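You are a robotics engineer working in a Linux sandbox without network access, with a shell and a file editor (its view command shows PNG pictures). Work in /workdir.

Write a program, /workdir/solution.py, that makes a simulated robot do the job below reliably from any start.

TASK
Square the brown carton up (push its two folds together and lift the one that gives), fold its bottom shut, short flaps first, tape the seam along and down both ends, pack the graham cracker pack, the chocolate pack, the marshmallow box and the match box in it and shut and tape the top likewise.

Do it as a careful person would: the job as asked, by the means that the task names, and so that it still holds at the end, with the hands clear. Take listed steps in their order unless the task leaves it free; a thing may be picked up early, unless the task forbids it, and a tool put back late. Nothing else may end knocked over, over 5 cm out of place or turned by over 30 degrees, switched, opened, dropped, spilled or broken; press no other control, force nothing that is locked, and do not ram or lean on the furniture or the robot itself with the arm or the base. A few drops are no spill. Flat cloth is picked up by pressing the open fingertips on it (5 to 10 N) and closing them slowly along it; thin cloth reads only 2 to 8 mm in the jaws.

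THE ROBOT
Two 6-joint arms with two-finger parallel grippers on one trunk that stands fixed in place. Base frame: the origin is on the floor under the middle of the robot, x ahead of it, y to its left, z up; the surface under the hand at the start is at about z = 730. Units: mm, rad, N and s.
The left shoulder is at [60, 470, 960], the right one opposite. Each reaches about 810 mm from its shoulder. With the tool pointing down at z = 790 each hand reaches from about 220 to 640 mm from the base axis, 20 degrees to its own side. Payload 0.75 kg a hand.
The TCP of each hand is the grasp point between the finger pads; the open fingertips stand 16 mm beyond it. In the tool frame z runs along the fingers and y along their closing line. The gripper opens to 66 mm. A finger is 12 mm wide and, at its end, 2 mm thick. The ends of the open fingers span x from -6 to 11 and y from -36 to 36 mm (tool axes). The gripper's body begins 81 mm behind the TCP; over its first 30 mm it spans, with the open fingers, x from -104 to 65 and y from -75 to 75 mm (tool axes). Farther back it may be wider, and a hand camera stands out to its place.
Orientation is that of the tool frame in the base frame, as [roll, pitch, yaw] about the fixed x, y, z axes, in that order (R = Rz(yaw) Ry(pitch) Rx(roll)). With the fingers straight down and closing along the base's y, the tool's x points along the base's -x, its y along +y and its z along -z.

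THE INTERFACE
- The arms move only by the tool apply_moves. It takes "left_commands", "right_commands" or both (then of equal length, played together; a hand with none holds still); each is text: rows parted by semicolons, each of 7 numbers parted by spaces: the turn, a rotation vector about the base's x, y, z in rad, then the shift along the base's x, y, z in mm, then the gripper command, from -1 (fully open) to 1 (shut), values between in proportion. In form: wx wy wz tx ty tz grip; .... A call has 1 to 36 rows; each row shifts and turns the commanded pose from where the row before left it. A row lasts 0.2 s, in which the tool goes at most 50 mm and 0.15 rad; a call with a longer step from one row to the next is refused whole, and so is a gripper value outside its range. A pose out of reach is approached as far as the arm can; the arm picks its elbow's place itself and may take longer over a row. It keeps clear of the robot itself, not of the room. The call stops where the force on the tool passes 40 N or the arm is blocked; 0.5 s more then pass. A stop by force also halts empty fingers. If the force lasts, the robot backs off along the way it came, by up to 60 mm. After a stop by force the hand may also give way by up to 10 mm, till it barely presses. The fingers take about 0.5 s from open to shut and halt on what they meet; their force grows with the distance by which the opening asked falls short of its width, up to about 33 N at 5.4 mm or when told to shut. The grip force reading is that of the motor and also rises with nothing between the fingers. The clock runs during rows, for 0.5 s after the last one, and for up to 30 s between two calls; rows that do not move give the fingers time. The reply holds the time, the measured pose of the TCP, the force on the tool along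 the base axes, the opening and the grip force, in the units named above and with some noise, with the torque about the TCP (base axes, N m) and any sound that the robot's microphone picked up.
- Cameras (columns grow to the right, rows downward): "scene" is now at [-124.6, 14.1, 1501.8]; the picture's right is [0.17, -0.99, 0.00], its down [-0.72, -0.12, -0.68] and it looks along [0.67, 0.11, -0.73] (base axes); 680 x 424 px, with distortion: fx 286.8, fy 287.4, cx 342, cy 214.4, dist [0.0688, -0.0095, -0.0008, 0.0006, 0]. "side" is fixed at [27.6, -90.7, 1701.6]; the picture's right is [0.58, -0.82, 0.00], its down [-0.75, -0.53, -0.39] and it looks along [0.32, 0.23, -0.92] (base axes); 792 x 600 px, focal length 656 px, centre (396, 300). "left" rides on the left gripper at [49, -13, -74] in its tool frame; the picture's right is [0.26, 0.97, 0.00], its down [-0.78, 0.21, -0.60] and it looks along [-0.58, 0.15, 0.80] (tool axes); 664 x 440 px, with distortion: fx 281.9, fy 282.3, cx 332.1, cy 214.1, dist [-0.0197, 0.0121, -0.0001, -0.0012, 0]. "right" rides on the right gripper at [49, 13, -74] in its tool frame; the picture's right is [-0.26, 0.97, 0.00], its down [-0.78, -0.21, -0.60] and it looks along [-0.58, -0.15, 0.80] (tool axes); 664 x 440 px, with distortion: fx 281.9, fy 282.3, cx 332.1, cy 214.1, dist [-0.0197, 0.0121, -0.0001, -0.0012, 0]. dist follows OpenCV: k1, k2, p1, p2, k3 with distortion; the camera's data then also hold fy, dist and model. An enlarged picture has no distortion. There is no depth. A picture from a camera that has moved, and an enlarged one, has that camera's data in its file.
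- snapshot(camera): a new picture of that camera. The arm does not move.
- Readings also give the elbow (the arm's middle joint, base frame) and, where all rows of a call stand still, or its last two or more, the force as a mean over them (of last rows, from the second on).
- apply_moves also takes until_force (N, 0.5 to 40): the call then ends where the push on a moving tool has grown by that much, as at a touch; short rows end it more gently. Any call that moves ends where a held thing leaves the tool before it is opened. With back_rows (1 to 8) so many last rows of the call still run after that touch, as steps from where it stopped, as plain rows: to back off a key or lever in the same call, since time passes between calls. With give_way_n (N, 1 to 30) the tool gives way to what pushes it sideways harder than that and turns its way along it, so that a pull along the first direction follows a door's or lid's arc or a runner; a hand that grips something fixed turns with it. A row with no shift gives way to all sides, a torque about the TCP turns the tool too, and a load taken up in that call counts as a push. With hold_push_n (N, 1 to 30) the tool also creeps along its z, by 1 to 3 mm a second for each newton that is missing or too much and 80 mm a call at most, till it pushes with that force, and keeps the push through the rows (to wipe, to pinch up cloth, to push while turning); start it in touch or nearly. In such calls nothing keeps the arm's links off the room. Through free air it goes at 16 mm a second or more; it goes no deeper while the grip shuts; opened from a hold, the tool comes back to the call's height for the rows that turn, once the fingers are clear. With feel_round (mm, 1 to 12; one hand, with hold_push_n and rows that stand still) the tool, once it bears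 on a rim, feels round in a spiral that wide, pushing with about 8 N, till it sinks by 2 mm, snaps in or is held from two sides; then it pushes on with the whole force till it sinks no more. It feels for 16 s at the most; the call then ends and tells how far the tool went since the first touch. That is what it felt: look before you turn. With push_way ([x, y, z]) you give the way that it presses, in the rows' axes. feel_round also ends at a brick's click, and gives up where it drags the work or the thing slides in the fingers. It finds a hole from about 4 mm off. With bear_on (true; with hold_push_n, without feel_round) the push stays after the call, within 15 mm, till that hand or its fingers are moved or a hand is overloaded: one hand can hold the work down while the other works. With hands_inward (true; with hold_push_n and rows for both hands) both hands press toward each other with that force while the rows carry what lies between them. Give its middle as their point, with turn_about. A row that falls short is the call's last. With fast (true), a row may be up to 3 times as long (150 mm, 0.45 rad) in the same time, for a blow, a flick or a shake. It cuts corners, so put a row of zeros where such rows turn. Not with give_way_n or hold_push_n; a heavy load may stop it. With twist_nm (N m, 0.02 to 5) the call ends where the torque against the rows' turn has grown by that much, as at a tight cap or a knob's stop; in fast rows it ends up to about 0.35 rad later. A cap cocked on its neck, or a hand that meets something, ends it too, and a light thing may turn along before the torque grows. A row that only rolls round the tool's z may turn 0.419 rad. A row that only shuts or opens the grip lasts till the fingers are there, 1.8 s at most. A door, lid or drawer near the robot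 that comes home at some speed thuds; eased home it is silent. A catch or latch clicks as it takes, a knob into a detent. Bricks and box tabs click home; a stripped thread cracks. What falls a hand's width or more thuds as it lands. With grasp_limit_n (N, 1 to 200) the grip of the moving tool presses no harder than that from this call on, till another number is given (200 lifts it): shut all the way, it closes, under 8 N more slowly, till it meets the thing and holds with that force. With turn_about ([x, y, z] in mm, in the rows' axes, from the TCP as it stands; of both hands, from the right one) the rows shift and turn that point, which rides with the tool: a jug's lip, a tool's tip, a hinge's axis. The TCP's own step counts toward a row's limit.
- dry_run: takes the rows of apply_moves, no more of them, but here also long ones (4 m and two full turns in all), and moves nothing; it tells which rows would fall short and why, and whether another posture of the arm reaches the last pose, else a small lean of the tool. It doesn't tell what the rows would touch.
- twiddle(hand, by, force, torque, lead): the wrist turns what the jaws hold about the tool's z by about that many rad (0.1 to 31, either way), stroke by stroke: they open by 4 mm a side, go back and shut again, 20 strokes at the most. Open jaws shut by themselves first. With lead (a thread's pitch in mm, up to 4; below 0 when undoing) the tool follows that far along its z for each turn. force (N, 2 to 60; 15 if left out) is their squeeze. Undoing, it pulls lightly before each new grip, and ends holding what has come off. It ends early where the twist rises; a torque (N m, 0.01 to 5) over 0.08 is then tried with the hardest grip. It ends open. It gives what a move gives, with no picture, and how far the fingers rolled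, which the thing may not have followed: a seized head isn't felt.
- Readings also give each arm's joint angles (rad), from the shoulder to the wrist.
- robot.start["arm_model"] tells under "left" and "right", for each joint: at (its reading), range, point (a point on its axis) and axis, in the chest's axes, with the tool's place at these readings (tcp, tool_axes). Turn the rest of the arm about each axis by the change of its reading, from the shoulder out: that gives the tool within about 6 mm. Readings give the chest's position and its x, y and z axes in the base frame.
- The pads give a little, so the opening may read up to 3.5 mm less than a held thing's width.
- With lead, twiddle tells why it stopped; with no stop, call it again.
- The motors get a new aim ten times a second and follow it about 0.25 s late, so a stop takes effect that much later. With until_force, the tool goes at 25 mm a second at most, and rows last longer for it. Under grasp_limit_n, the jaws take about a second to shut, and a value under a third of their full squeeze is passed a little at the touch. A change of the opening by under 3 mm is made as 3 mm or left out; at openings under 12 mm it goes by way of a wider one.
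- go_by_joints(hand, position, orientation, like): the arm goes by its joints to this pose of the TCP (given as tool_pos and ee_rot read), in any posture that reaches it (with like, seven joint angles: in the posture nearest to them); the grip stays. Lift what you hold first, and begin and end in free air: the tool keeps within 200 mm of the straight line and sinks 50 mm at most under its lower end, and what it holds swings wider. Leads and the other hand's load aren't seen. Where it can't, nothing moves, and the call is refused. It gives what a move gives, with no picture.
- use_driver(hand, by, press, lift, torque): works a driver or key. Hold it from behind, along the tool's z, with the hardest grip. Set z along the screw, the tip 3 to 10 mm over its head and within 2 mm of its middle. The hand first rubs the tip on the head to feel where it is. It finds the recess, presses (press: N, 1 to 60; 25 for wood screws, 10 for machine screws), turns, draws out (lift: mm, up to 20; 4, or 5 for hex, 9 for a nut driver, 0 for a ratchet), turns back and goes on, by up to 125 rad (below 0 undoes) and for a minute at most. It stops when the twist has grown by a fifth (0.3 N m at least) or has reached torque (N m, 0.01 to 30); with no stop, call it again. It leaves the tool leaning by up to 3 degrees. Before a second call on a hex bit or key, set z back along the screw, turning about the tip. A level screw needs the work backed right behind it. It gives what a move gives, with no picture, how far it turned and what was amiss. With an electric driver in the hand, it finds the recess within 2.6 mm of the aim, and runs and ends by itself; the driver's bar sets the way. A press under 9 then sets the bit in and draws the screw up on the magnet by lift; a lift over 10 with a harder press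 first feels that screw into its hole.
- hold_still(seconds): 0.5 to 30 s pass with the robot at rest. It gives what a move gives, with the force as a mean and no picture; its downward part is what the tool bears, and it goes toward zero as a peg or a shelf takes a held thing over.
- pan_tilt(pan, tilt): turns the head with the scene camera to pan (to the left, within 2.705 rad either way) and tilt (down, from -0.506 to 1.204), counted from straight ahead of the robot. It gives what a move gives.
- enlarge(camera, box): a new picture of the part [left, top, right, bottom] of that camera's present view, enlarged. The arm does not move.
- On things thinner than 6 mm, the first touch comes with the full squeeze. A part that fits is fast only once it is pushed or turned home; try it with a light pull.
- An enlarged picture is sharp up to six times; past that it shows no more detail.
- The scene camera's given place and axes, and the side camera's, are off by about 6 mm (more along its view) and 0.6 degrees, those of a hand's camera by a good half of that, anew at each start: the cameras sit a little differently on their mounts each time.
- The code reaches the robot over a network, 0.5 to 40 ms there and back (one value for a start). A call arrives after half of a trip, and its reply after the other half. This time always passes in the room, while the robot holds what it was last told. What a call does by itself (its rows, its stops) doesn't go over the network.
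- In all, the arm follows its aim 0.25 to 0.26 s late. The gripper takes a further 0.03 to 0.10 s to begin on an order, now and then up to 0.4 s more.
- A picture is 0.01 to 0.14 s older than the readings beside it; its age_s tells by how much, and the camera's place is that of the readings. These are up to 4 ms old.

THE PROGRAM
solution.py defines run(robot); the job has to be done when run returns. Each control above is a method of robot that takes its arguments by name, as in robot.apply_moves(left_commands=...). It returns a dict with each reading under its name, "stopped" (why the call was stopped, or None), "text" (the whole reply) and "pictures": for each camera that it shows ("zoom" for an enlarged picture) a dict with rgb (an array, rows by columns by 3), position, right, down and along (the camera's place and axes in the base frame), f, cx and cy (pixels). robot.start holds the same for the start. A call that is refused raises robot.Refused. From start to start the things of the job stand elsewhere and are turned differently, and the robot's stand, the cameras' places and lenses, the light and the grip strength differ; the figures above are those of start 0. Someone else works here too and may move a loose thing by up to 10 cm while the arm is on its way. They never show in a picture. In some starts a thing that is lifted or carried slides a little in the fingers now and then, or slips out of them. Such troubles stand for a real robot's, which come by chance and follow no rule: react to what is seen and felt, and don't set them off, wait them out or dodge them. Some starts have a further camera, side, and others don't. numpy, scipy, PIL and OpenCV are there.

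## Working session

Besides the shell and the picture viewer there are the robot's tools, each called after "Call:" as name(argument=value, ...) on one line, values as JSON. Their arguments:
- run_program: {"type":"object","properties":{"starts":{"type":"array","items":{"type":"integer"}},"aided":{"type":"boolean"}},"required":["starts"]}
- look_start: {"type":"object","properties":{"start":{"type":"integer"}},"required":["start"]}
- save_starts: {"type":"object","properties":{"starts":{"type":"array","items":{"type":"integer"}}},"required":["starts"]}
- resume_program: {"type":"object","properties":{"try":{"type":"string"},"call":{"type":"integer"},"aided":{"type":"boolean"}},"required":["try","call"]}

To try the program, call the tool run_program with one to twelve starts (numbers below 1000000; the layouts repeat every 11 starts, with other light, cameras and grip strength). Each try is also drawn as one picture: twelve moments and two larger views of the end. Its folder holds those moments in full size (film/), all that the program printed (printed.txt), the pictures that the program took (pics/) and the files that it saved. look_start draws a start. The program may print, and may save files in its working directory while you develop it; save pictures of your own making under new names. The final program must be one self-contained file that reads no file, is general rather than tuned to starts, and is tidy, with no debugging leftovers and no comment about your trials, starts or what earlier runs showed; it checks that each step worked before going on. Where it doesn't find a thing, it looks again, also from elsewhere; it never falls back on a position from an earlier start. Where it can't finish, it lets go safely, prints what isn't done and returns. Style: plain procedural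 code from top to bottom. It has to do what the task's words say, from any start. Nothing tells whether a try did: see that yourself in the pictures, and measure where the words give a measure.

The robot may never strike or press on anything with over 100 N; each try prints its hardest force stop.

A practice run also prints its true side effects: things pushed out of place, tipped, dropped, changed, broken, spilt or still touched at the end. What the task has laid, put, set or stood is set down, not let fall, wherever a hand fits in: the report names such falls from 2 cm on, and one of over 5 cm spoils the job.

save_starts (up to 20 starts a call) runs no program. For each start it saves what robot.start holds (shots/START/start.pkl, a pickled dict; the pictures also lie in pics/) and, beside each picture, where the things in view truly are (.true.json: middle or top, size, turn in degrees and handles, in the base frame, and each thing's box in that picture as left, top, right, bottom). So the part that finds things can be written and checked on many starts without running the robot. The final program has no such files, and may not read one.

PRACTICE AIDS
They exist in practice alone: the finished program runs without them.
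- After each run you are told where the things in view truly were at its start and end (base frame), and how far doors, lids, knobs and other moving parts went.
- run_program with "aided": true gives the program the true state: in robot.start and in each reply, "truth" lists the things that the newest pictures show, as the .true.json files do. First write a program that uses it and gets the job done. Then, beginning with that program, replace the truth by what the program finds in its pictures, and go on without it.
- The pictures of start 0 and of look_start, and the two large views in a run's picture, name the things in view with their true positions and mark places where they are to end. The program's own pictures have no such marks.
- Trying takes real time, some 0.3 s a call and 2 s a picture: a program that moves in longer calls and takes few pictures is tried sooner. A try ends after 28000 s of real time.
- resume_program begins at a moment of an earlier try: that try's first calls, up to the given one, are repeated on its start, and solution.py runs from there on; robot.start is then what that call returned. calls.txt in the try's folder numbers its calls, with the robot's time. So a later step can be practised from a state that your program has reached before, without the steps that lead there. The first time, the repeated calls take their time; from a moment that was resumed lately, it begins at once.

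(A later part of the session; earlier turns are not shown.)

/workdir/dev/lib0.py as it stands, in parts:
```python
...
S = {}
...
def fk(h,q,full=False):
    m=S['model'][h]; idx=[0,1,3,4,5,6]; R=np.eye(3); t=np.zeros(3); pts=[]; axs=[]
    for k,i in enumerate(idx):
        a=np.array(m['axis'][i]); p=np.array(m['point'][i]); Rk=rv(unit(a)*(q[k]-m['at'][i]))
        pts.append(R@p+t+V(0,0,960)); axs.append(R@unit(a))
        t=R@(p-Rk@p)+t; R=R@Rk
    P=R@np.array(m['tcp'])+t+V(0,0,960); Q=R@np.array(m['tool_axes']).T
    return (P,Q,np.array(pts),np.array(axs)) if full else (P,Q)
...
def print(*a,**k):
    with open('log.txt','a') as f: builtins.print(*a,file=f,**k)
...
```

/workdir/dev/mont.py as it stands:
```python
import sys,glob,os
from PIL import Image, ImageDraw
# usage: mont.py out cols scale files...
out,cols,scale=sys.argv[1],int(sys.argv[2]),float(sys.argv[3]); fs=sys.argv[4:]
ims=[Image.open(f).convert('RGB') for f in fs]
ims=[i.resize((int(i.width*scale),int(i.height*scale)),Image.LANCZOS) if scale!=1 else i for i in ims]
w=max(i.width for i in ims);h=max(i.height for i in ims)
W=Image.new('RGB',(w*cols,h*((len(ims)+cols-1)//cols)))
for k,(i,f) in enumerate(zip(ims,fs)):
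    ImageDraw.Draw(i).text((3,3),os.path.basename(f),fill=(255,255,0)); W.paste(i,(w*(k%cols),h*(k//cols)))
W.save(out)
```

Call:
run_program(starts=[0,5,8])

```text
start 0: the program ran to its end; ended at 100 s after 120 calls; force stops 0; side effects: none; picture: runs/012_start0/film.png
truly, at the start (base frame, mm): brown carton middle [384.0, -29.0, 732.0], turned -94.0 degrees; graham cracker pack middle [295.0, 337.0, 750.0], turned -72.0 degrees; brown carton inside top [340.0, -26.0, 813.0], turned -94.0 degrees; chocolate pack middle [383.0, 172.0, 743.0], turned -79.0 degrees; marshmallow box middle [476.0, 308.0, 751.0], turned -150.0 degrees; match box middle [539.0, 140.0, 743.0], turned 140.0 degrees; brown carton back wall middle [373.0, -188.0, 741.0], turned to 178.0 degrees (shut 90.0, open 0.0); brown carton back top flap middle [464.0, -195.0, 741.0], turned to 0.0 degrees (shut 90.0, open 0.0); brown carton left wall middle [386.0, 6.0, 738.0], turned to 2.0 degrees (shut 90.0, open 0.0); brown carton front top flap middle [475.0, -35.0, 732.0], turned to 0.0 degrees (shut 90.0, open 0.0); brown carton left top flap middle [474.0, 0.0, 738.0], turned to 0.0 degrees (shut 90.0, open 0.0); brown carton back bottom flap middle [282.0, -182.0, 741.0], turned to 0.0 degrees (shut 90.0, open 0.0); brown carton front bottom flap middle [293.0, -23.0, 732.0], turned to 0.0 degrees (shut 90.0, open 0.0); brown carton left bottom flap middle [299.0, 12.0, 738.0], turned to 0.0 degrees (shut 90.0, open 0.0); leaflet middle [728.0, -8.0, 863.0], turned -90.0 degrees; red tape gun middle [476.0, -451.0, 759.0], turned 14.0 degrees
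truly, at the end (base frame, mm): brown carton middle [384.0, -29.0, 732.0], turned -94.0 degrees; graham cracker pack middle [295.0, 337.0, 750.0], turned -72.0 degrees; brown carton inside top [340.0, -26.0, 813.0], turned -94.0 degrees; chocolate pack middle [383.0, 172.0, 743.0], turned -79.0 degrees; marshmallow box middle [476.0, 308.0, 751.0], turned -150.0 degrees; match box middle [539.0, 140.0, 743.0], turned 140.0 degrees; brown carton left wall middle [386.0, 6.0, 738.0], turned to 2.0 degrees (shut 90.0, open 0.0); brown carton left bottom flap middle [299.0, 12.0, 738.0], turned to 0.0 degrees (shut 90.0, open 0.0); brown carton left top flap middle [474.0, 0.0, 738.0], turned to 0.0 degrees (shut 90.0, open 0.0); brown carton back wall middle [373.0, -188.0, 741.0], turned to 178.0 degrees (shut 90.0, open 0.0); brown carton front bottom flap middle [293.0, -23.0, 732.0], turned to 0.0 degrees (shut 90.0, open 0.0); brown carton back bottom flap middle [282.0, -182.0, 741.0], turned to 0.0 degrees (shut 90.0, open 0.0); brown carton back top flap middle [464.0, -195.0, 741.0], turned to 0.0 degrees (shut 90.0, open 0.0); brown carton front top flap middle [475.0, -35.0, 732.0], turned to 0.0 degrees (shut 90.0, open 0.0); leaflet middle [728.0, -8.0, 863.0], turned -90.0 degrees; red tape gun middle [476.0, -451.0, 759.0], turned 14.0 degrees
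truly, parts that move: brown carton back wall turns from 90 (shut) to 0 (open) degrees: 178 at the start, 178 to 178 on the way, 178 at the end; brown carton back top flap turns from 90 (shut) to 0 (open) degrees: 0 at the start, 0 to 0 on the way, 0 at the end; brown carton left wall turns from 90 (shut) to 0 (open) degrees: 2 at the start, 2 to 2 on the way, 2 at the end; brown carton front top flap turns from 90 (shut) to 0 (open) degrees: 0 at the start, 0 to 0 on the way, 0 at the end; brown carton left top flap turns from 90 (shut) to 0 (open) degrees: 0 at the start, 0 to 0 on the way, 0 at the end; brown carton back bottom flap turns from 90 (shut) to 0 (open) degrees: 0 at the start, 0 to 0 on the way, 0 at the end; brown carton front bottom flap turns from 90 (shut) to 0 (open) degrees: 0 at the start, 0 to 0 on the way, 0 at the end; brown carton left bottom flap turns from 90 (shut) to 0 (open) degrees: 0 at the start, 0 to 0 on the way, 0 at the end

start 5: the program ran to its end; ended at 101 s after 120 calls; force stops 0; side effects: none; picture: runs/012_start5/film.png
truly, at the start (base frame, mm): brown carton middle [420.0, 32.0, 732.0], turned -80.0 degrees; graham cracker pack middle [233.0, 279.0, 750.0], turned -79.0 degrees; brown carton inside top [376.0, 24.0, 813.0], turned -80.0 degrees; chocolate pack middle [334.0, 307.0, 743.0], turned -88.0 degrees; marshmallow box middle [490.0, 386.0, 751.0], turned -136.0 degrees; match box middle [454.0, 224.0, 743.0], turned 7.0 degrees; brown carton front bottom flap middle [330.0, 15.0, 732.0], turned to 0.0 degrees (shut 90.0, open 0.0); brown carton left bottom flap middle [328.0, 51.0, 738.0], turned to 0.0 degrees (shut 90.0, open 0.0); brown carton back bottom flap middle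 [359.0, -142.0, 741.0], turned to 0.0 degrees (shut 90.0, open 0.0); brown carton left wall middle [414.0, 66.0, 738.0], turned to 2.0 degrees (shut 90.0, open 0.0); brown carton back wall middle [449.0, -125.0, 741.0], turned to 178.0 degrees (shut 90.0, open 0.0); brown carton left top flap middle [500.0, 82.0, 738.0], turned to 0.0 degrees (shut 90.0, open 0.0); brown carton front top flap middle [510.0, 49.0, 732.0], turned to 0.0 degrees (shut 90.0, open 0.0); brown carton back top flap middle [539.0, -109.0, 741.0], turned to 0.0 degrees (shut 90.0, open 0.0)
truly, at the end (base frame, mm): brown carton middle [420.0, 32.0, 732.0], turned -80.0 degrees; graham cracker pack middle [233.0, 279.0, 750.0], turned -79.0 degrees; brown carton inside top [376.0, 24.0, 813.0], turned -80.0 degrees; chocolate pack middle [334.0, 307.0, 743.0], turned -88.0 degrees; marshmallow box middle [490.0, 386.0, 751.0], turned -136.0 degrees; match box middle [454.0, 224.0, 743.0], turned 7.0 degrees; brown carton left wall middle [414.0, 66.0, 738.0], turned to 2.0 degrees (shut 90.0, open 0.0); brown carton left bottom flap middle [328.0, 51.0, 738.0], turned to 0.0 degrees (shut 90.0, open 0.0); brown carton left top flap middle [500.0, 82.0, 738.0], turned to 0.0 degrees (shut 90.0, open 0.0); brown carton front bottom flap middle [330.0, 15.0, 732.0], turned to 0.0 degrees (shut 90.0, open 0.0); brown carton back bottom flap middle [359.0, -142.0, 741.0], turned to 0.0 degrees (shut 90.0, open 0.0); brown carton front top flap middle [510.0, 49.0, 732.0], turned to 0.0 degrees (shut 90.0, open 0.0); brown carton back wall middle [449.0, -125.0, 741.0], turned to 178.0 degrees (shut 90.0, open 0.0); red tape gun middle [438.0, -366.0, 759.0], turned 33.0 degrees; brown carton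 back top flap middle [539.0, -109.0, 741.0], turned to 0.0 degrees (shut 90.0, open 0.0)
truly, parts that move: brown carton front bottom flap turns from 90 (shut) to 0 (open) degrees: 0 at the start, 0 to 0 on the way, 0 at the end; brown carton left bottom flap turns from 90 (shut) to 0 (open) degrees: 0 at the start, 0 to 0 on the way, 0 at the end; brown carton back bottom flap turns from 90 (shut) to 0 (open) degrees: 0 at the start, 0 to 0 on the way, 0 at the end; brown carton left wall turns from 90 (shut) to 0 (open) degrees: 2 at the start, 2 to 2 on the way, 2 at the end; brown carton back wall turns from 90 (shut) to 0 (open) degrees: 178 at the start, 178 to 178 on the way, 178 at the end; brown carton left top flap turns from 90 (shut) to 0 (open) degrees: 0 at the start, 0 to 0 on the way, 0 at the end; brown carton front top flap turns from 90 (shut) to 0 (open) degrees: 0 at the start, 0 to 0 on the way, 0 at the end; brown carton back top flap turns from 90 (shut) to 0 (open) degrees: 0 at the start, 0 to 0 on the way, 0 at the end

start 8: the program ran to its end; ended at 103 s after 120 calls; force stops 0; side effects: none; picture: runs/012_start8/film.png
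truly, at the start (base frame, mm): brown carton middle [370.0, 19.0, 732.0], turned -68.0 degrees; graham cracker pack middle [284.0, 259.0, 750.0], turned -86.0 degrees; brown carton inside top [329.0, 2.0, 813.0], turned -68.0 degrees; chocolate pack middle [372.0, 323.0, 743.0], turned -87.0 degrees; marshmallow box middle [504.0, 303.0, 751.0], turned -97.0 degrees; match box middle [601.0, 321.0, 743.0], turned -47.0 degrees; brown carton left bottom flap middle [276.0, 18.0, 738.0], turned to 0.0 degrees (shut 90.0, open 0.0); brown carton front bottom flap middle [286.0, -16.0, 732.0], turned to 0.0 degrees (shut 90.0, open 0.0); brown carton left top flap middle [438.0, 85.0, 738.0], turned to 0.0 degrees (shut 90.0, open 0.0); brown carton left wall middle [357.0, 51.0, 738.0], turned to 2.0 degrees (shut 90.0, open 0.0); brown carton back bottom flap middle [347.0, -164.0, 741.0], turned to 0.0 degrees (shut 90.0, open 0.0); brown carton back wall middle [431.0, -129.0, 741.0], turned to 178.0 degrees (shut 90.0, open 0.0); brown carton front top flap middle [455.0, 54.0, 732.0], turned to 0.0 degrees (shut 90.0, open 0.0); brown carton back top flap middle [516.0, -94.0, 741.0], turned to 0.0 degrees (shut 90.0, open 0.0)
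truly, at the end (base frame, mm): brown carton middle [370.0, 19.0, 732.0], turned -68.0 degrees; graham cracker pack middle [284.0, 259.0, 750.0], turned -86.0 degrees; brown carton inside top [329.0, 2.0, 813.0], turned -68.0 degrees; chocolate pack middle [372.0, 323.0, 743.0], turned -87.0 degrees; marshmallow box middle [504.0, 303.0, 751.0], turned -97.0 degrees; match box middle [601.0, 321.0, 743.0], turned -47.0 degrees; brown carton left top flap middle [438.0, 85.0, 738.0], turned to 0.0 degrees (shut 90.0, open 0.0); brown carton left wall middle [357.0, 51.0, 738.0], turned to 2.0 degrees (shut 90.0, open 0.0); brown carton front top flap middle [455.0, 54.0, 732.0], turned to 0.0 degrees (shut 90.0, open 0.0); brown carton back bottom flap middle [347.0, -164.0, 741.0], turned to 0.0 degrees (shut 90.0, open 0.0); brown carton left bottom flap middle [276.0, 18.0, 738.0], turned to 0.0 degrees (shut 90.0, open 0.0); brown carton back wall middle [431.0, -129.0, 741.0], turned to 178.0 degrees (shut 90.0, open 0.0); brown carton front bottom flap middle [286.0, -16.0, 732.0], turned to 0.0 degrees (shut 90.0, open 0.0); brown carton back top flap middle [516.0, -94.0, 741.0], turned to 0.0 degrees (shut 90.0, open 0.0); red tape gun middle [414.0, -388.0, 759.0], turned -8.0 degrees
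truly, parts that move: brown carton left bottom flap turns from 90 (shut) to 0 (open) degrees: 0 at the start, 0 to 0 on the way, 0 at the end; brown carton front bottom flap turns from 90 (shut) to 0 (open) degrees: 0 at the start, 0 to 0 on the way, 0 at the end; brown carton left top flap turns from 90 (shut) to 0 (open) degrees: 0 at the start, 0 to 0 on the way, 0 at the end; brown carton left wall turns from 90 (shut) to 0 (open) degrees: 2 at the start, 2 to 2 on the way, 2 at the end; brown carton back bottom flap turns from 90 (shut) to 0 (open) degrees: 0 at the start, 0 to 0 on the way, 0 at the end; brown carton back wall turns from 90 (shut) to 0 (open) degrees: 178 at the start, 178 to 178 on the way, 178 at the end; brown carton front top flap turns from 90 (shut) to 0 (open) degrees: 0 at the start, 0 to 0 on the way, 0 at the end; brown carton back top flap turns from 90 (shut) to 0 (open) degrees: 0 at the start, 0 to 0 on the way, 0 at the end
```

```bash
cd /workdir; python3 - <<'EOF'
import pickle,numpy as np
np.set_printoptions(precision=1,suppress=True,linewidth=170)
from PIL import Image, ImageDraw
W=Image.new('RGB',(6*260,6*180),'white'); d=ImageDraw.Draw(W); row=0
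for s in (0,5,8):
    D,M=pickle.load(open(f'runs/012_start{s}/ident.pkl','rb'))
    for h in('left','right'):
        X=[x for x in D if x[0]==h]
        qc=np.array([x[1] for x in X]);qm=np.array([x[2] for x in X]); e=(qc-qm)*1000; dq=np.diff(qm,axis=0)*1000
        print(s,h,'maxerr',max(x[6] for x in X))
        for j in range(6):
            p=e[1:,j][dq[:,j]>8]; m=e[1:,j][dq[:,j]<-8]
            print('   j',j,'up %.1f+-%.1f  down %.1f+-%.1f'%(p.mean(),p.std(),m.mean(),m.std()),end=';')
            x0,y0=j*260+130,row*180+90; d.line([x0-120,y0,x0+120,y0],fill='gray'); d.line([x0,y0-85,x0,y0+85],fill='gray')
            for k in range(len(dq)):
                x=x0+np.clip(dq[k,j]*2,-120,120); y=y0-np.clip(e[k+1,j]*2,-85,85); d.ellipse([x-2,y-2,x+2,y+2],fill=['red','green','blue','black'][(k+1)//30])
        print(); row+=1
W.save('pics/m.png')
EOF
```

```text
0 left maxerr 0.09858170603662926
   j 0 up -0.6+-3.9  down -5.5+-3.2;   j 1 up 18.6+-5.4  down -8.5+-9.1;   j 2 up -4.8+-5.6  down -24.2+-4.8;   j 3 up 8.9+-6.8  down -0.6+-7.6;   j 4 up 11.5+-9.4  down 4.7+-10.9;   j 5 up -0.8+-7.3  down -11.1+-7.4;
0 right maxerr 0.09737997277452447
   j 0 up 5.3+-3.2  down -0.0+-3.5;   j 1 up 26.3+-9.4  down -5.2+-14.8;   j 2 up 2.8+-6.3  down -13.6+-7.2;   j 3 up -4.3+-8.1  down -11.9+-9.0;   j 4 up 4.0+-8.1  down -7.5+-9.1;   j 5 up 6.1+-13.3  down 4.3+-17.4;
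5 left maxerr 0.09844560777401419
   j 0 up 2.2+-3.1  down -4.1+-3.4;   j 1 up 16.3+-3.3  down -17.0+-8.8;   j 2 up -0.4+-5.2  down -24.6+-4.0;   j 3 up 3.1+-6.2  down -5.2+-5.6;   j 4 up 11.4+-6.8  down 1.0+-8.3;   j 5 up 3.8+-6.9  down -6.3+-7.4;
5 right maxerr 0.09818015795624406
   j 0 up 13.6+-6.5  down 6.0+-4.1;   j 1 up 34.2+-9.4  down -1.4+-13.4;   j 2 up -5.0+-8.4  down -28.5+-9.9;   j 3 up -12.4+-9.7  down -22.1+-10.5;   j 4 up 3.7+-8.9  down -8.0+-10.0;   j 5 up 16.4+-17.7  down 13.7+-19.0;
8 left maxerr 0.09912528435600071
   j 0 up -0.0+-4.3  down -4.4+-3.5;   j 1 up 15.8+-6.6  down -13.9+-10.6;   j 2 up -0.5+-5.0  down -20.4+-4.9;   j 3 up 4.6+-6.4  down -5.3+-5.5;   j 4 up 9.8+-9.0  down 2.4+-9.7;   j 5 up 1.6+-7.7  down -6.4+-8.1;
8 right maxerr 0.096804940744855
   j 0 up 8.7+-4.3  down 4.1+-4.8;   j 1 up 31.5+-8.1  down -3.9+-12.5;   j 2 up -4.5+-7.2  down -21.0+-9.7;   j 3 up -10.9+-7.8  down -18.2+-10.1;   j 4 up 2.1+-9.0  down -10.0+-8.7;   j 5 up 10.8+-15.4  down 9.8+-17.0;
```

View /workdir/pics/m.png

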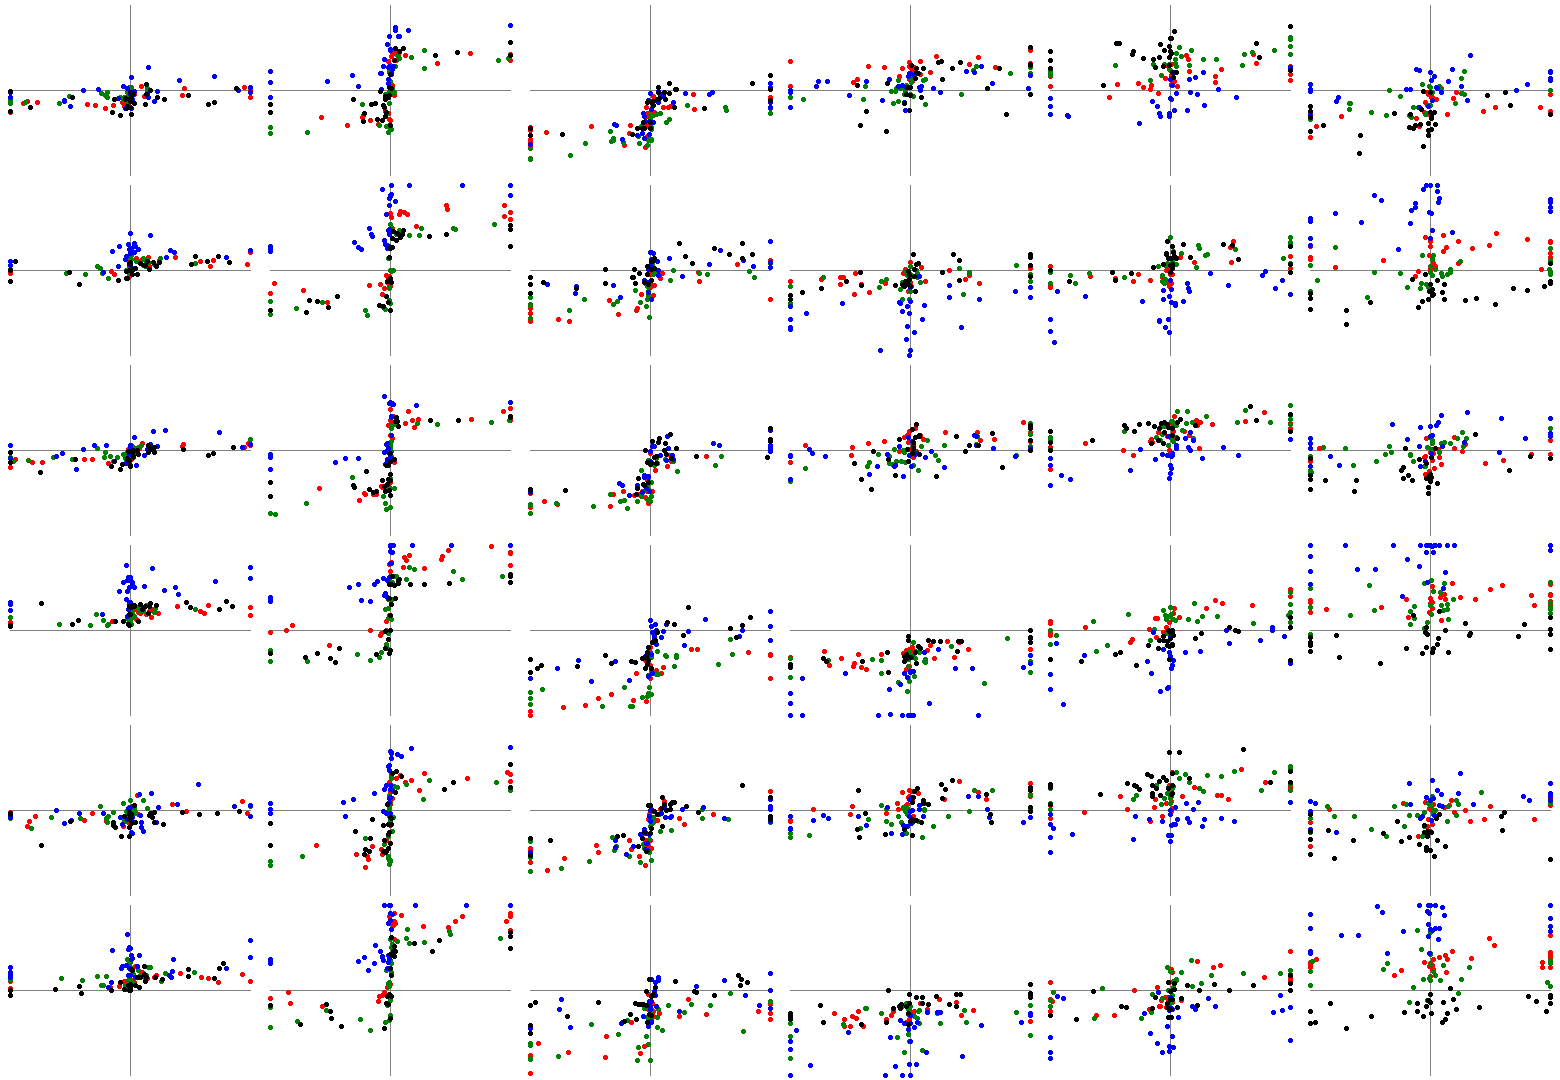

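```bash
cd /workdir; cat > dev/fit1.py <<'EOF'
exec(open('/workdir/dev/lib0.py').read().split('import builtins')[0])
from scipy.optimize import least_squares
from PIL import ImageDraw
np.set_printoptions(precision=2)
W=Image.new('RGB',(6*260,6*150),'white'); d=ImageDraw.Draw(W); row=0
for s in (0,5,8):
    D,M=pickle.load(open(f'runs/012_start{s}/ident.pkl','rb')); S['model']=M
    for h in('left','right'):
        X=[x for x in D if x[0]==h]
        qc=np.array([x[1] for x in X]);qm=np.array([x[2] for x in X]); e=(qc-qm); dq=np.diff(qm,axis=0)
        Js=[];tau=[];Rs=[]
        for x in X:
            P,Q,pts,axs=fk(h,x[2],True); J=np.vstack([np.cross(axs,P-pts).T/1000,axs.T]); Js.append(np.linalg.inv(J)); tau.append(-J.T@np.r_[x[4],x[5]]); Rs.append(Q)
        Js=np.array(Js);tau=np.array(tau);Rs=np.array(Rs)
        def E(p): return e+np.einsum('nij,nj->ni',Js,np.c_[np.tile(p[:3],(len(e),1)),Rs@p[3:6]])
        def res(p): return ((E(p)-tau*p[6:12]-p[12:18])*[3,3,3,1,1,1]).ravel()
        p=least_squares(res,np.zeros(18)).x; ee=E(p)*1000
        print(s,h,'off',p[:6]*1000,'kp',1/p[6:12],'bias',p[12:]*1000,'rms',(res(p).reshape(-1,6)/[3,3,3,1,1,1]).std(0)*1000)
        for j in range(6):
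            a=ee[1:,j][dq[:,j]>.008]; m=ee[1:,j][dq[:,j]<-.008]
            print('  %.1f(%.1f)/%.1f(%.1f)'%(a.mean(),a.std(),m.mean(),m.std()),end=';')
            x0,y0=j*260+130,row*150+75; d.line([x0-120,y0,x0+120,y0],fill='gray'); d.line([x0,y0-70,x0,y0+70],fill='gray')
            for k in range(len(dq)):
                x=x0+np.clip(dq[k,j]*3000,-120,120); y=y0-np.clip(ee[k+1,j]*2,-70,70); d.ellipse([x-2,y-2,x+2,y+2],fill=['red','green','blue','black'][(k+1)//30])
        print(); row+=1
W.save('pics/m.png')
EOF
python3 dev/fit1.py
```

```text
0 left off [    0.31    -1.14     6.32    12.08   -13.24 11168.97] kp [4267.21   88.7   163.68 -165.5  -252.73  -30.39] bias [    -0.16    -12.32     -8.45      1.97      6.18 -11169.17] rms [ 3.31 12.18  3.94  5.57  5.02  6.04]
  3.0(2.0)/-3.1(1.8);  0.6(4.5)/-27.9(6.8);  -0.5(3.8)/-17.9(4.1);  6.8(4.7)/-2.5(4.3);  10.7(4.7)/1.5(3.5);  -11164.9(4.6)/-11173.2(4.4);
0 right off [  -0.49    1.09   10.26  -16.01   -8.87 2122.28] kp [  809.69    73.17   174.97 -1213.06  -370.18   159.28] bias [   1.31  -12.56   -7.33    4.3     7.03 2121.77] rms [ 3.37 14.74  3.18  5.24  5.9   5.94]
  3.9(1.9)/-2.2(2.3);  2.1(3.3)/-31.4(7.6);  0.3(2.8)/-15.8(3.7);  8.8(3.9)/0.9(4.1);  12.4(4.4)/0.6(2.6);  2123.7(4.7)/2117.8(5.1);
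5 left off [   0.71   -0.4     5.17   13.03  -11.19 8665.31] kp [3913.37   93.36  153.59 -235.09 -292.91  -14.25] bias [   -2.45   -13.16    -8.31     1.61     4.34 -8668.13] rms [ 3.53 14.04  4.04  5.96  5.11  6.07]
  1.4(1.7)/-5.4(2.4);  2.3(3.3)/-31.5(6.9);  1.8(4.2)/-20.4(3.1);  5.5(4.8)/-3.8(4.3);  9.3(3.9)/-1.4(4.2);  -8663.3(5.2)/-8671.5(5.2);
5 right off [  -0.4    -1.81   10.23  -16.1    -6.64 8159.  ] kp [ 482.61  112.35  168.12  540.65 -492.43  -22.2 ] bias [   1.47  -12.07   -9.91    2.55    4.93 8157.67] rms [ 4.06 15.27  3.6   5.6   6.04  5.58]
  5.0(2.5)/-3.2(2.6);  4.3(3.6)/-32.0(6.9);  0.5(3.2)/-20.9(3.9);  7.2(4.6)/-1.5(3.8);  10.2(4.7)/-1.2(4.7);  8159.9(3.7)/8154.1(5.2);
8 left off [  1.19  -2.5    6.9   10.77 -13.62 369.63] kp [-1225.97    88.95   155.06  -578.4   -320.62   -24.18] bias [   1.52  -11.9   -13.76    4.81    4.89 -369.87] rms [ 3.91 13.92  4.67  6.07  5.66  6.15]
  4.7(3.0)/-0.9(3.0);  2.1(4.8)/-28.5(8.6);  -4.8(4.3)/-23.6(4.0);  9.8(5.0)/-0.2(4.7);  9.5(4.1)/-0.2(4.2);  -366.3(5.1)/-371.6(6.2);
8 right off [  -0.36   -0.62    9.44  -15.07   -6.99 3504.05] kp [ 659.78   64.48  167.45 1506.69 -305.87  -14.  ] bias [   0.7    -8.18  -10.97   -0.81    3.91 3504.71] rms [ 4.01 14.27  5.28  5.86  6.75  5.96]
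  2.6(3.0)/-2.7(2.8);  7.5(4.1)/-28.6(7.0);  -3.6(4.1)/-19.6(6.1);  3.4(4.2)/-4.1(5.2);  10.0(3.8)/-2.1(5.7);  3506.7(6.0)/3500.5(4.3);
```

View /workdir/pics/m.png

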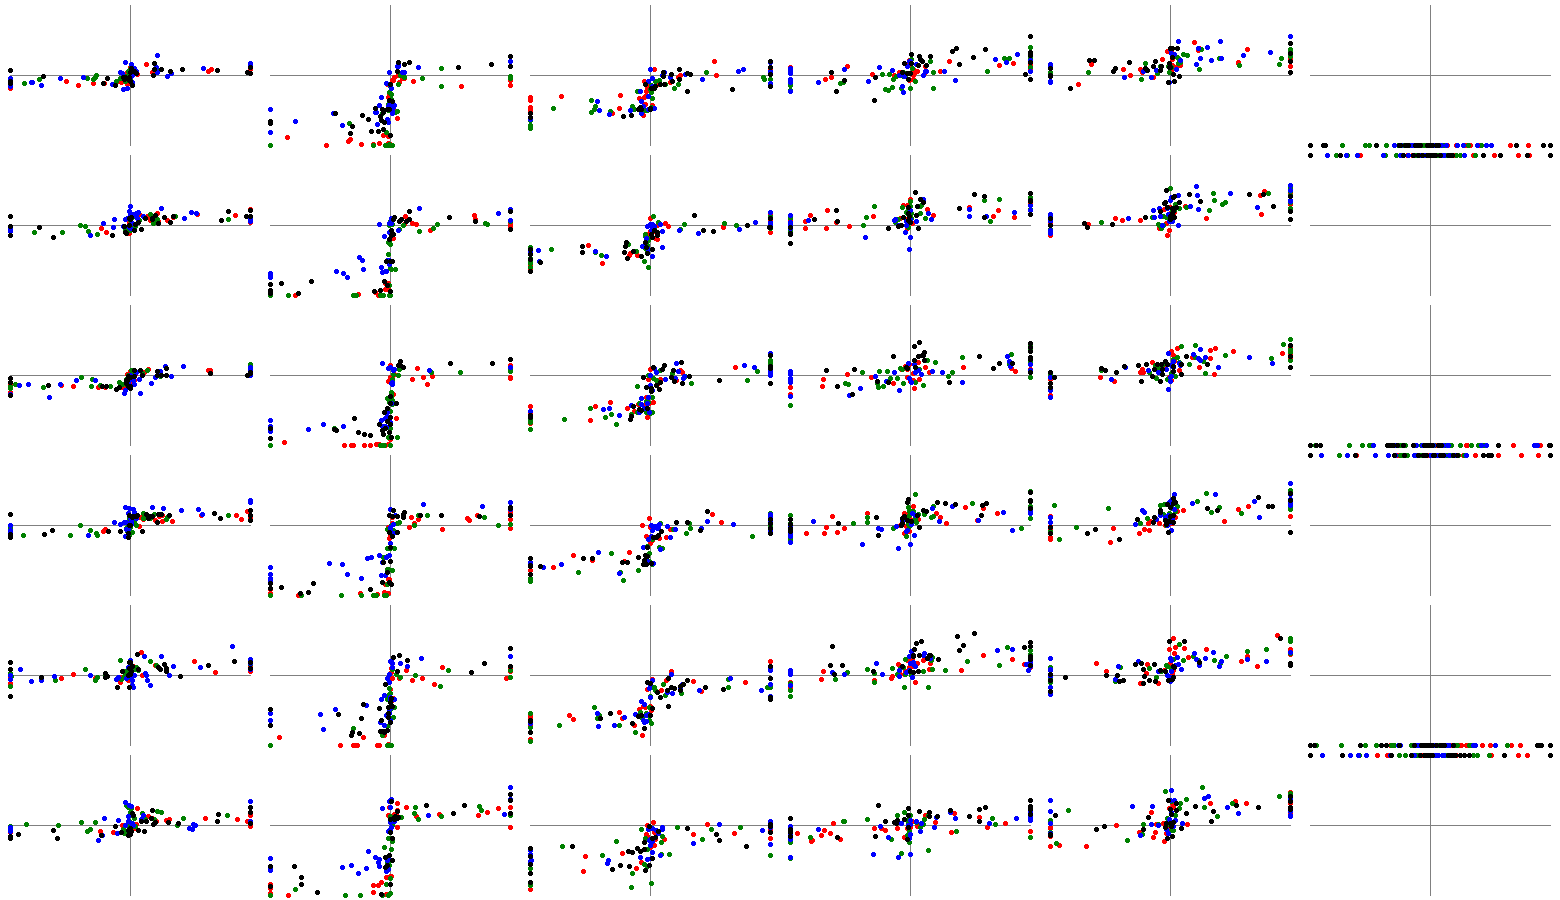

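```bash
cd /workdir && cat dev/lib0.py && cat dev/e1.py && cat dev/last.sh && ls runs | tail -5
```

```text
import numpy as np, time, pickle, json
from PIL import Image
from scipy.spatial.transform import Rotation as Rot
np.set_printoptions(precision=1, suppress=True, linewidth=160)
S = {}
DOWN = np.diag([-1., 1., -1.])
def rv(v): return Rot.from_rotvec(v).as_matrix()
def Rz(d): return rv([0,0,np.radians(d)])
def Ry(d): return rv([0,np.radians(d),0])
def Rx(d): return rv([np.radians(d),0,0])
def V(*a): return np.array(a, float)
def unit(v): v=np.asarray(v,float); return v/np.linalg.norm(v)
def frame(z, y):
    z=unit(z); y=np.asarray(y,float); y=unit(y-z*(y@z)); return np.column_stack([np.cross(y,z),y,z])
def pos(h): return np.array(S['r'][h+'_tool_pos'])
def rot(h): return Rot.from_euler('xyz', S['r'][h+'_ee_rot']).as_matrix()
def force(h): return np.array(S['r'][h+'_contact_force'])
def init(robot):
    S['robot']=robot; S['r']=robot.start; S['n']=0; S['model']=robot.start.get('arm_model'); S['last']=robot.start
    for h in ('left','right'):
        S[h]=dict(p=pos(h),R=rot(h),g=-1. if S['r'][h+'_finger_gap']>60 else 1.)
def rows_to(st, way, step=40, turn=0.12):
    out=[]; p,R,g=st['p'],st['R'],st['g']
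    for w in way:
        p2=p if w[0] is None else np.asarray(w[0],float); R2=R if len(w)<2 or w[1] is None else w[1]; g=g if len(w)<3 or w[2] is None else w[2]
        d=p2-p; a=Rot.from_matrix(R2@R.T).as_rotvec()
        n=max(1,int(np.ceil(max(np.linalg.norm(d)/step,np.linalg.norm(a)/turn))))
        if len(w)>3: n=max(n,w[3])
        for i in range(n): out.append(np.r_[a/n,d/n,g])
        p,R=p2,R2
    return out,p,R,g
def txt(rows): return ";".join(" ".join(f"{x:.5f}" for x in r) for r in rows)
def go(left=None,right=None,step=40,turn=0.12,quiet=False,**kw):
    plans={}
    for h,w in (('left',left),('right',right)):
        if w is not None: plans[h]=rows_to(S[h],w if isinstance(w,list) else [w],step,turn)
    n=max(len(v[0]) for v in plans.values())
    for h,v in plans.items():
        while len(v[0])<n: v[0].append(np.r_[np.zeros(6),v[3]])
    for i in range(0,n,36):
        r=S['robot'].apply_moves(**{h+'_commands':txt(v[0][i:i+36]) for h,v in plans.items()},**kw); S['r']=r; S['n']+=1
        if r['stopped']: break
    for h,v in plans.items():
        S[h].update(p=v[1],R=v[2],g=v[3])
        if r['stopped']: S[h].update(p=pos(h),R=rot(h))
    if not quiet:
        for h in plans: rep(h)
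    return r
def rep(h,tag=''):
    r=S['r']; a=np.degrees(Rot.from_matrix(rot(h)@S[h]['R'].T).as_rotvec())
    print(f"#{S['n']} t{r['t']} {tag}{h[0]} pos{pos(h)} err{pos(h)-S[h]['p']} rerr{a} F{force(h)} gap{r[h+'_finger_gap']} gf{r[h+'_grasp_force']} q{np.round(r[h+'_joint angles'],2).tolist()}", r['stopped'] or '')
    for l in r['text'].split('\n'):
        if not l.startswith(('t:','left','right','chest','head','stops so','stopped')): print('   TEXT',l)
def snap(c):
    r=S['robot'].snapshot(camera=c); S['n']+=1; S['last']=r; return r['pictures'][c]
def zoom(c,box):
    r=S['robot'].enlarge(camera=c,box=[int(b) for b in box]); S['n']+=1; S['last']=r; return r['pictures']['zoom']
def truth(names=None):
    for t in S['last'].get('truth',[]):
        if names is None or any(n in t['name'] for n in names):
            print('  T',t['name'],{k:v for k,v in t.items() if k in('centre','top','yaw','tilt','now','foot_top_z','size')})
def proj(c,P):
    P=np.asarray(P,float)-c['position']; x=P@c['right']/(P@c['along']); y=P@c['down']/(P@c['along'])
    return np.stack([c['cx']+c['f']*x,c['cy']+c.get('fy',c['f'])*y],-1)
def zoom_at(cam,P,w):
    c=snap(cam); u,v=proj(c,P); H,W=c['rgb'].shape[:2]; h=w*H/W
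    u=np.clip(u,w/2,W-w/2); v=np.clip(v,h/2,H-h/2)
    return zoom(cam,[u-w/2,v-h/2,u+w/2,v+h/2])
LO=np.array([-3.054,-1.815,0.035,-3.054,-1.8326,-3.054]); HI=np.array([3.054,1.2217,3.1067,3.054,2.199,3.054])
def fk(h,q,full=False):
    m=S['model'][h]; idx=[0,1,3,4,5,6]; R=np.eye(3); t=np.zeros(3); pts=[]; axs=[]
    for k,i in enumerate(idx):
        a=np.array(m['axis'][i]); p=np.array(m['point'][i]); Rk=rv(unit(a)*(q[k]-m['at'][i]))
        pts.append(R@p+t+V(0,0,960)); axs.append(R@unit(a))
        t=R@(p-Rk@p)+t; R=R@Rk
    P=R@np.array(m['tcp'])+t+V(0,0,960); Q=R@np.array(m['tool_axes']).T
    return (P,Q,np.array(pts),np.array(axs)) if full else (P,Q)
def ik(h,p,R,q0):
    q=np.array(q0,float)
    for it in range(60):
        P,Q,pts,axs=fk(h,q,True); e=np.r_[p-P,200*Rot.from_matrix(R@Q.T).as_rotvec()]
        if np.linalg.norm(e)<0.1: break
        J=np.vstack([np.cross(axs,P-pts).T,200*axs.T]); dq=np.linalg.solve(J.T@J+25*np.eye(6),J.T@e)
        q=np.clip(q+dq*min(1,0.3/np.abs(dq).max()),LO,HI)
    return q,np.linalg.norm(e)
def joints(h): return np.array(S['r'][h+'_joint angles'])[[0,1,3,4,5,6]]
import builtins
def print(*a,**k):
    with open('log.txt','a') as f: builtins.print(*a,file=f,**k)
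def tip(h): return pos(h)+16*rot(h)[:,2]
def tp(p,R): return np.asarray(p,float)-16*R[:,2]
Z=V(0,0,1)
def brief():
    o=[]
    for t in S['last'].get('truth',[]):
        n=t['name'].replace('brown carton','')
        if n=='': o.append(f"C{t['centre']} yaw{t['yaw']} tilt{t['tilt']}")
        elif 'now' in t: o.append(f"{''.join(w[0] for w in n.split())}={t['now']:g}")
        elif 'gun' in n: o.append(f"gun{t['centre']} yaw{t['yaw']} tilt{t['tilt']}")
    print('   T',' '.join(o))
def look(P=(380,-60,830),w=260,cam='scene'):
    if cam not in S: S[cam]=snap(cam)
    c=S[cam]; u,v=proj(c,P); H,W=c['rgb'].shape[:2]; h=w*H/W
    u=np.clip(u,w/2,W-w/2); v=np.clip(v,h/2,H-h/2)
    z=zoom(cam,[u-w/2,v-h/2,u+w/2,v+h/2]); brief(); return z
def rel(h,d,**k): return go(**{h:(S[h]['p']+np.asarray(d,float),)},**k)
def servo_down(h,z):
    for i in range(6):
        d=tip(h)[2]-z
        if d<0.4: break
        rel(h,-Z*d*(0.7 if d>3 else 0.9),quiet=True)
def G(gap): return 1-2*gap/66
def near(h,p,z,y):
    best=None
    for s in (1,-1):
        R=frame(z,s*np.asarray(y)); q,e=ik(h,p,R,joints(h)); c=abs(q[5]-joints(h)[5])+e
        if best is None or c<best[0]: best=(c,R)
    return best[1]
def tilted(d,t): return -Z*np.cos(np.radians(t))+d*np.sin(np.radians(t))
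def run(robot):
    init(robot); rng=np.random.default_rng(0); D=[]
    qc={h:joints(h) for h in('left','right')}
    for base in ((380,150,860,0),(450,80,900,25),(330,330,860,-10),(400,100,1050,60)):
        for k in range(30):
            w={}
            for h,s in (('left',1),('right',-1)):
                P=V(base[0],base[1]*s+s*60,base[2]); R=Rx(-s*base[3])@DOWN
                if k%10==0: w[h]=(P+rng.normal(size=3)*15,rv(rng.normal(size=3)*.1)@R)
                elif k%10 in (1,6): w[h]=(None,)
                else:
                    sc=(2,6,15)[k%3]; w[h]=(S[h]['p']+rng.normal(size=3)*sc,rv(rng.normal(size=3)*sc/300)@S[h]['R'])
            r=go(**w,quiet=True)
            for h in w:
                qm,_=ik(h,pos(h),rot(h),joints(h)); q,e=ik(h,S[h]['p'],S[h]['R'],joints(h))
                D.append((h,q,qm,joints(h),force(h),np.array(r[h+'_ft_torque']),e,r['stopped']))
    pickle.dump((D,S['model']),open('ident.pkl','wb'))
#!/bin/bash
# usage: last.sh cols scale pattern
cd /workdir; R=$(ls -d runs/* | sort | tail -1); echo $R
cat $R/log.txt 2>/dev/null | sed 's/  *gap[0-9.]* gf[0-9.]*//; s/, 0.0, /, /' | cut -c1-${W:-190} | tail -${N:-200}
python3 dev/mont.py pics/m.png ${1:-3} ${2:-0.7} $(ls $R/pics/*.png | grep -v /000_ | grep -E "${3:-zoom}" | tail -${M:-24})
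010_start9
011_start9
012_start0
012_start5
012_start8
```

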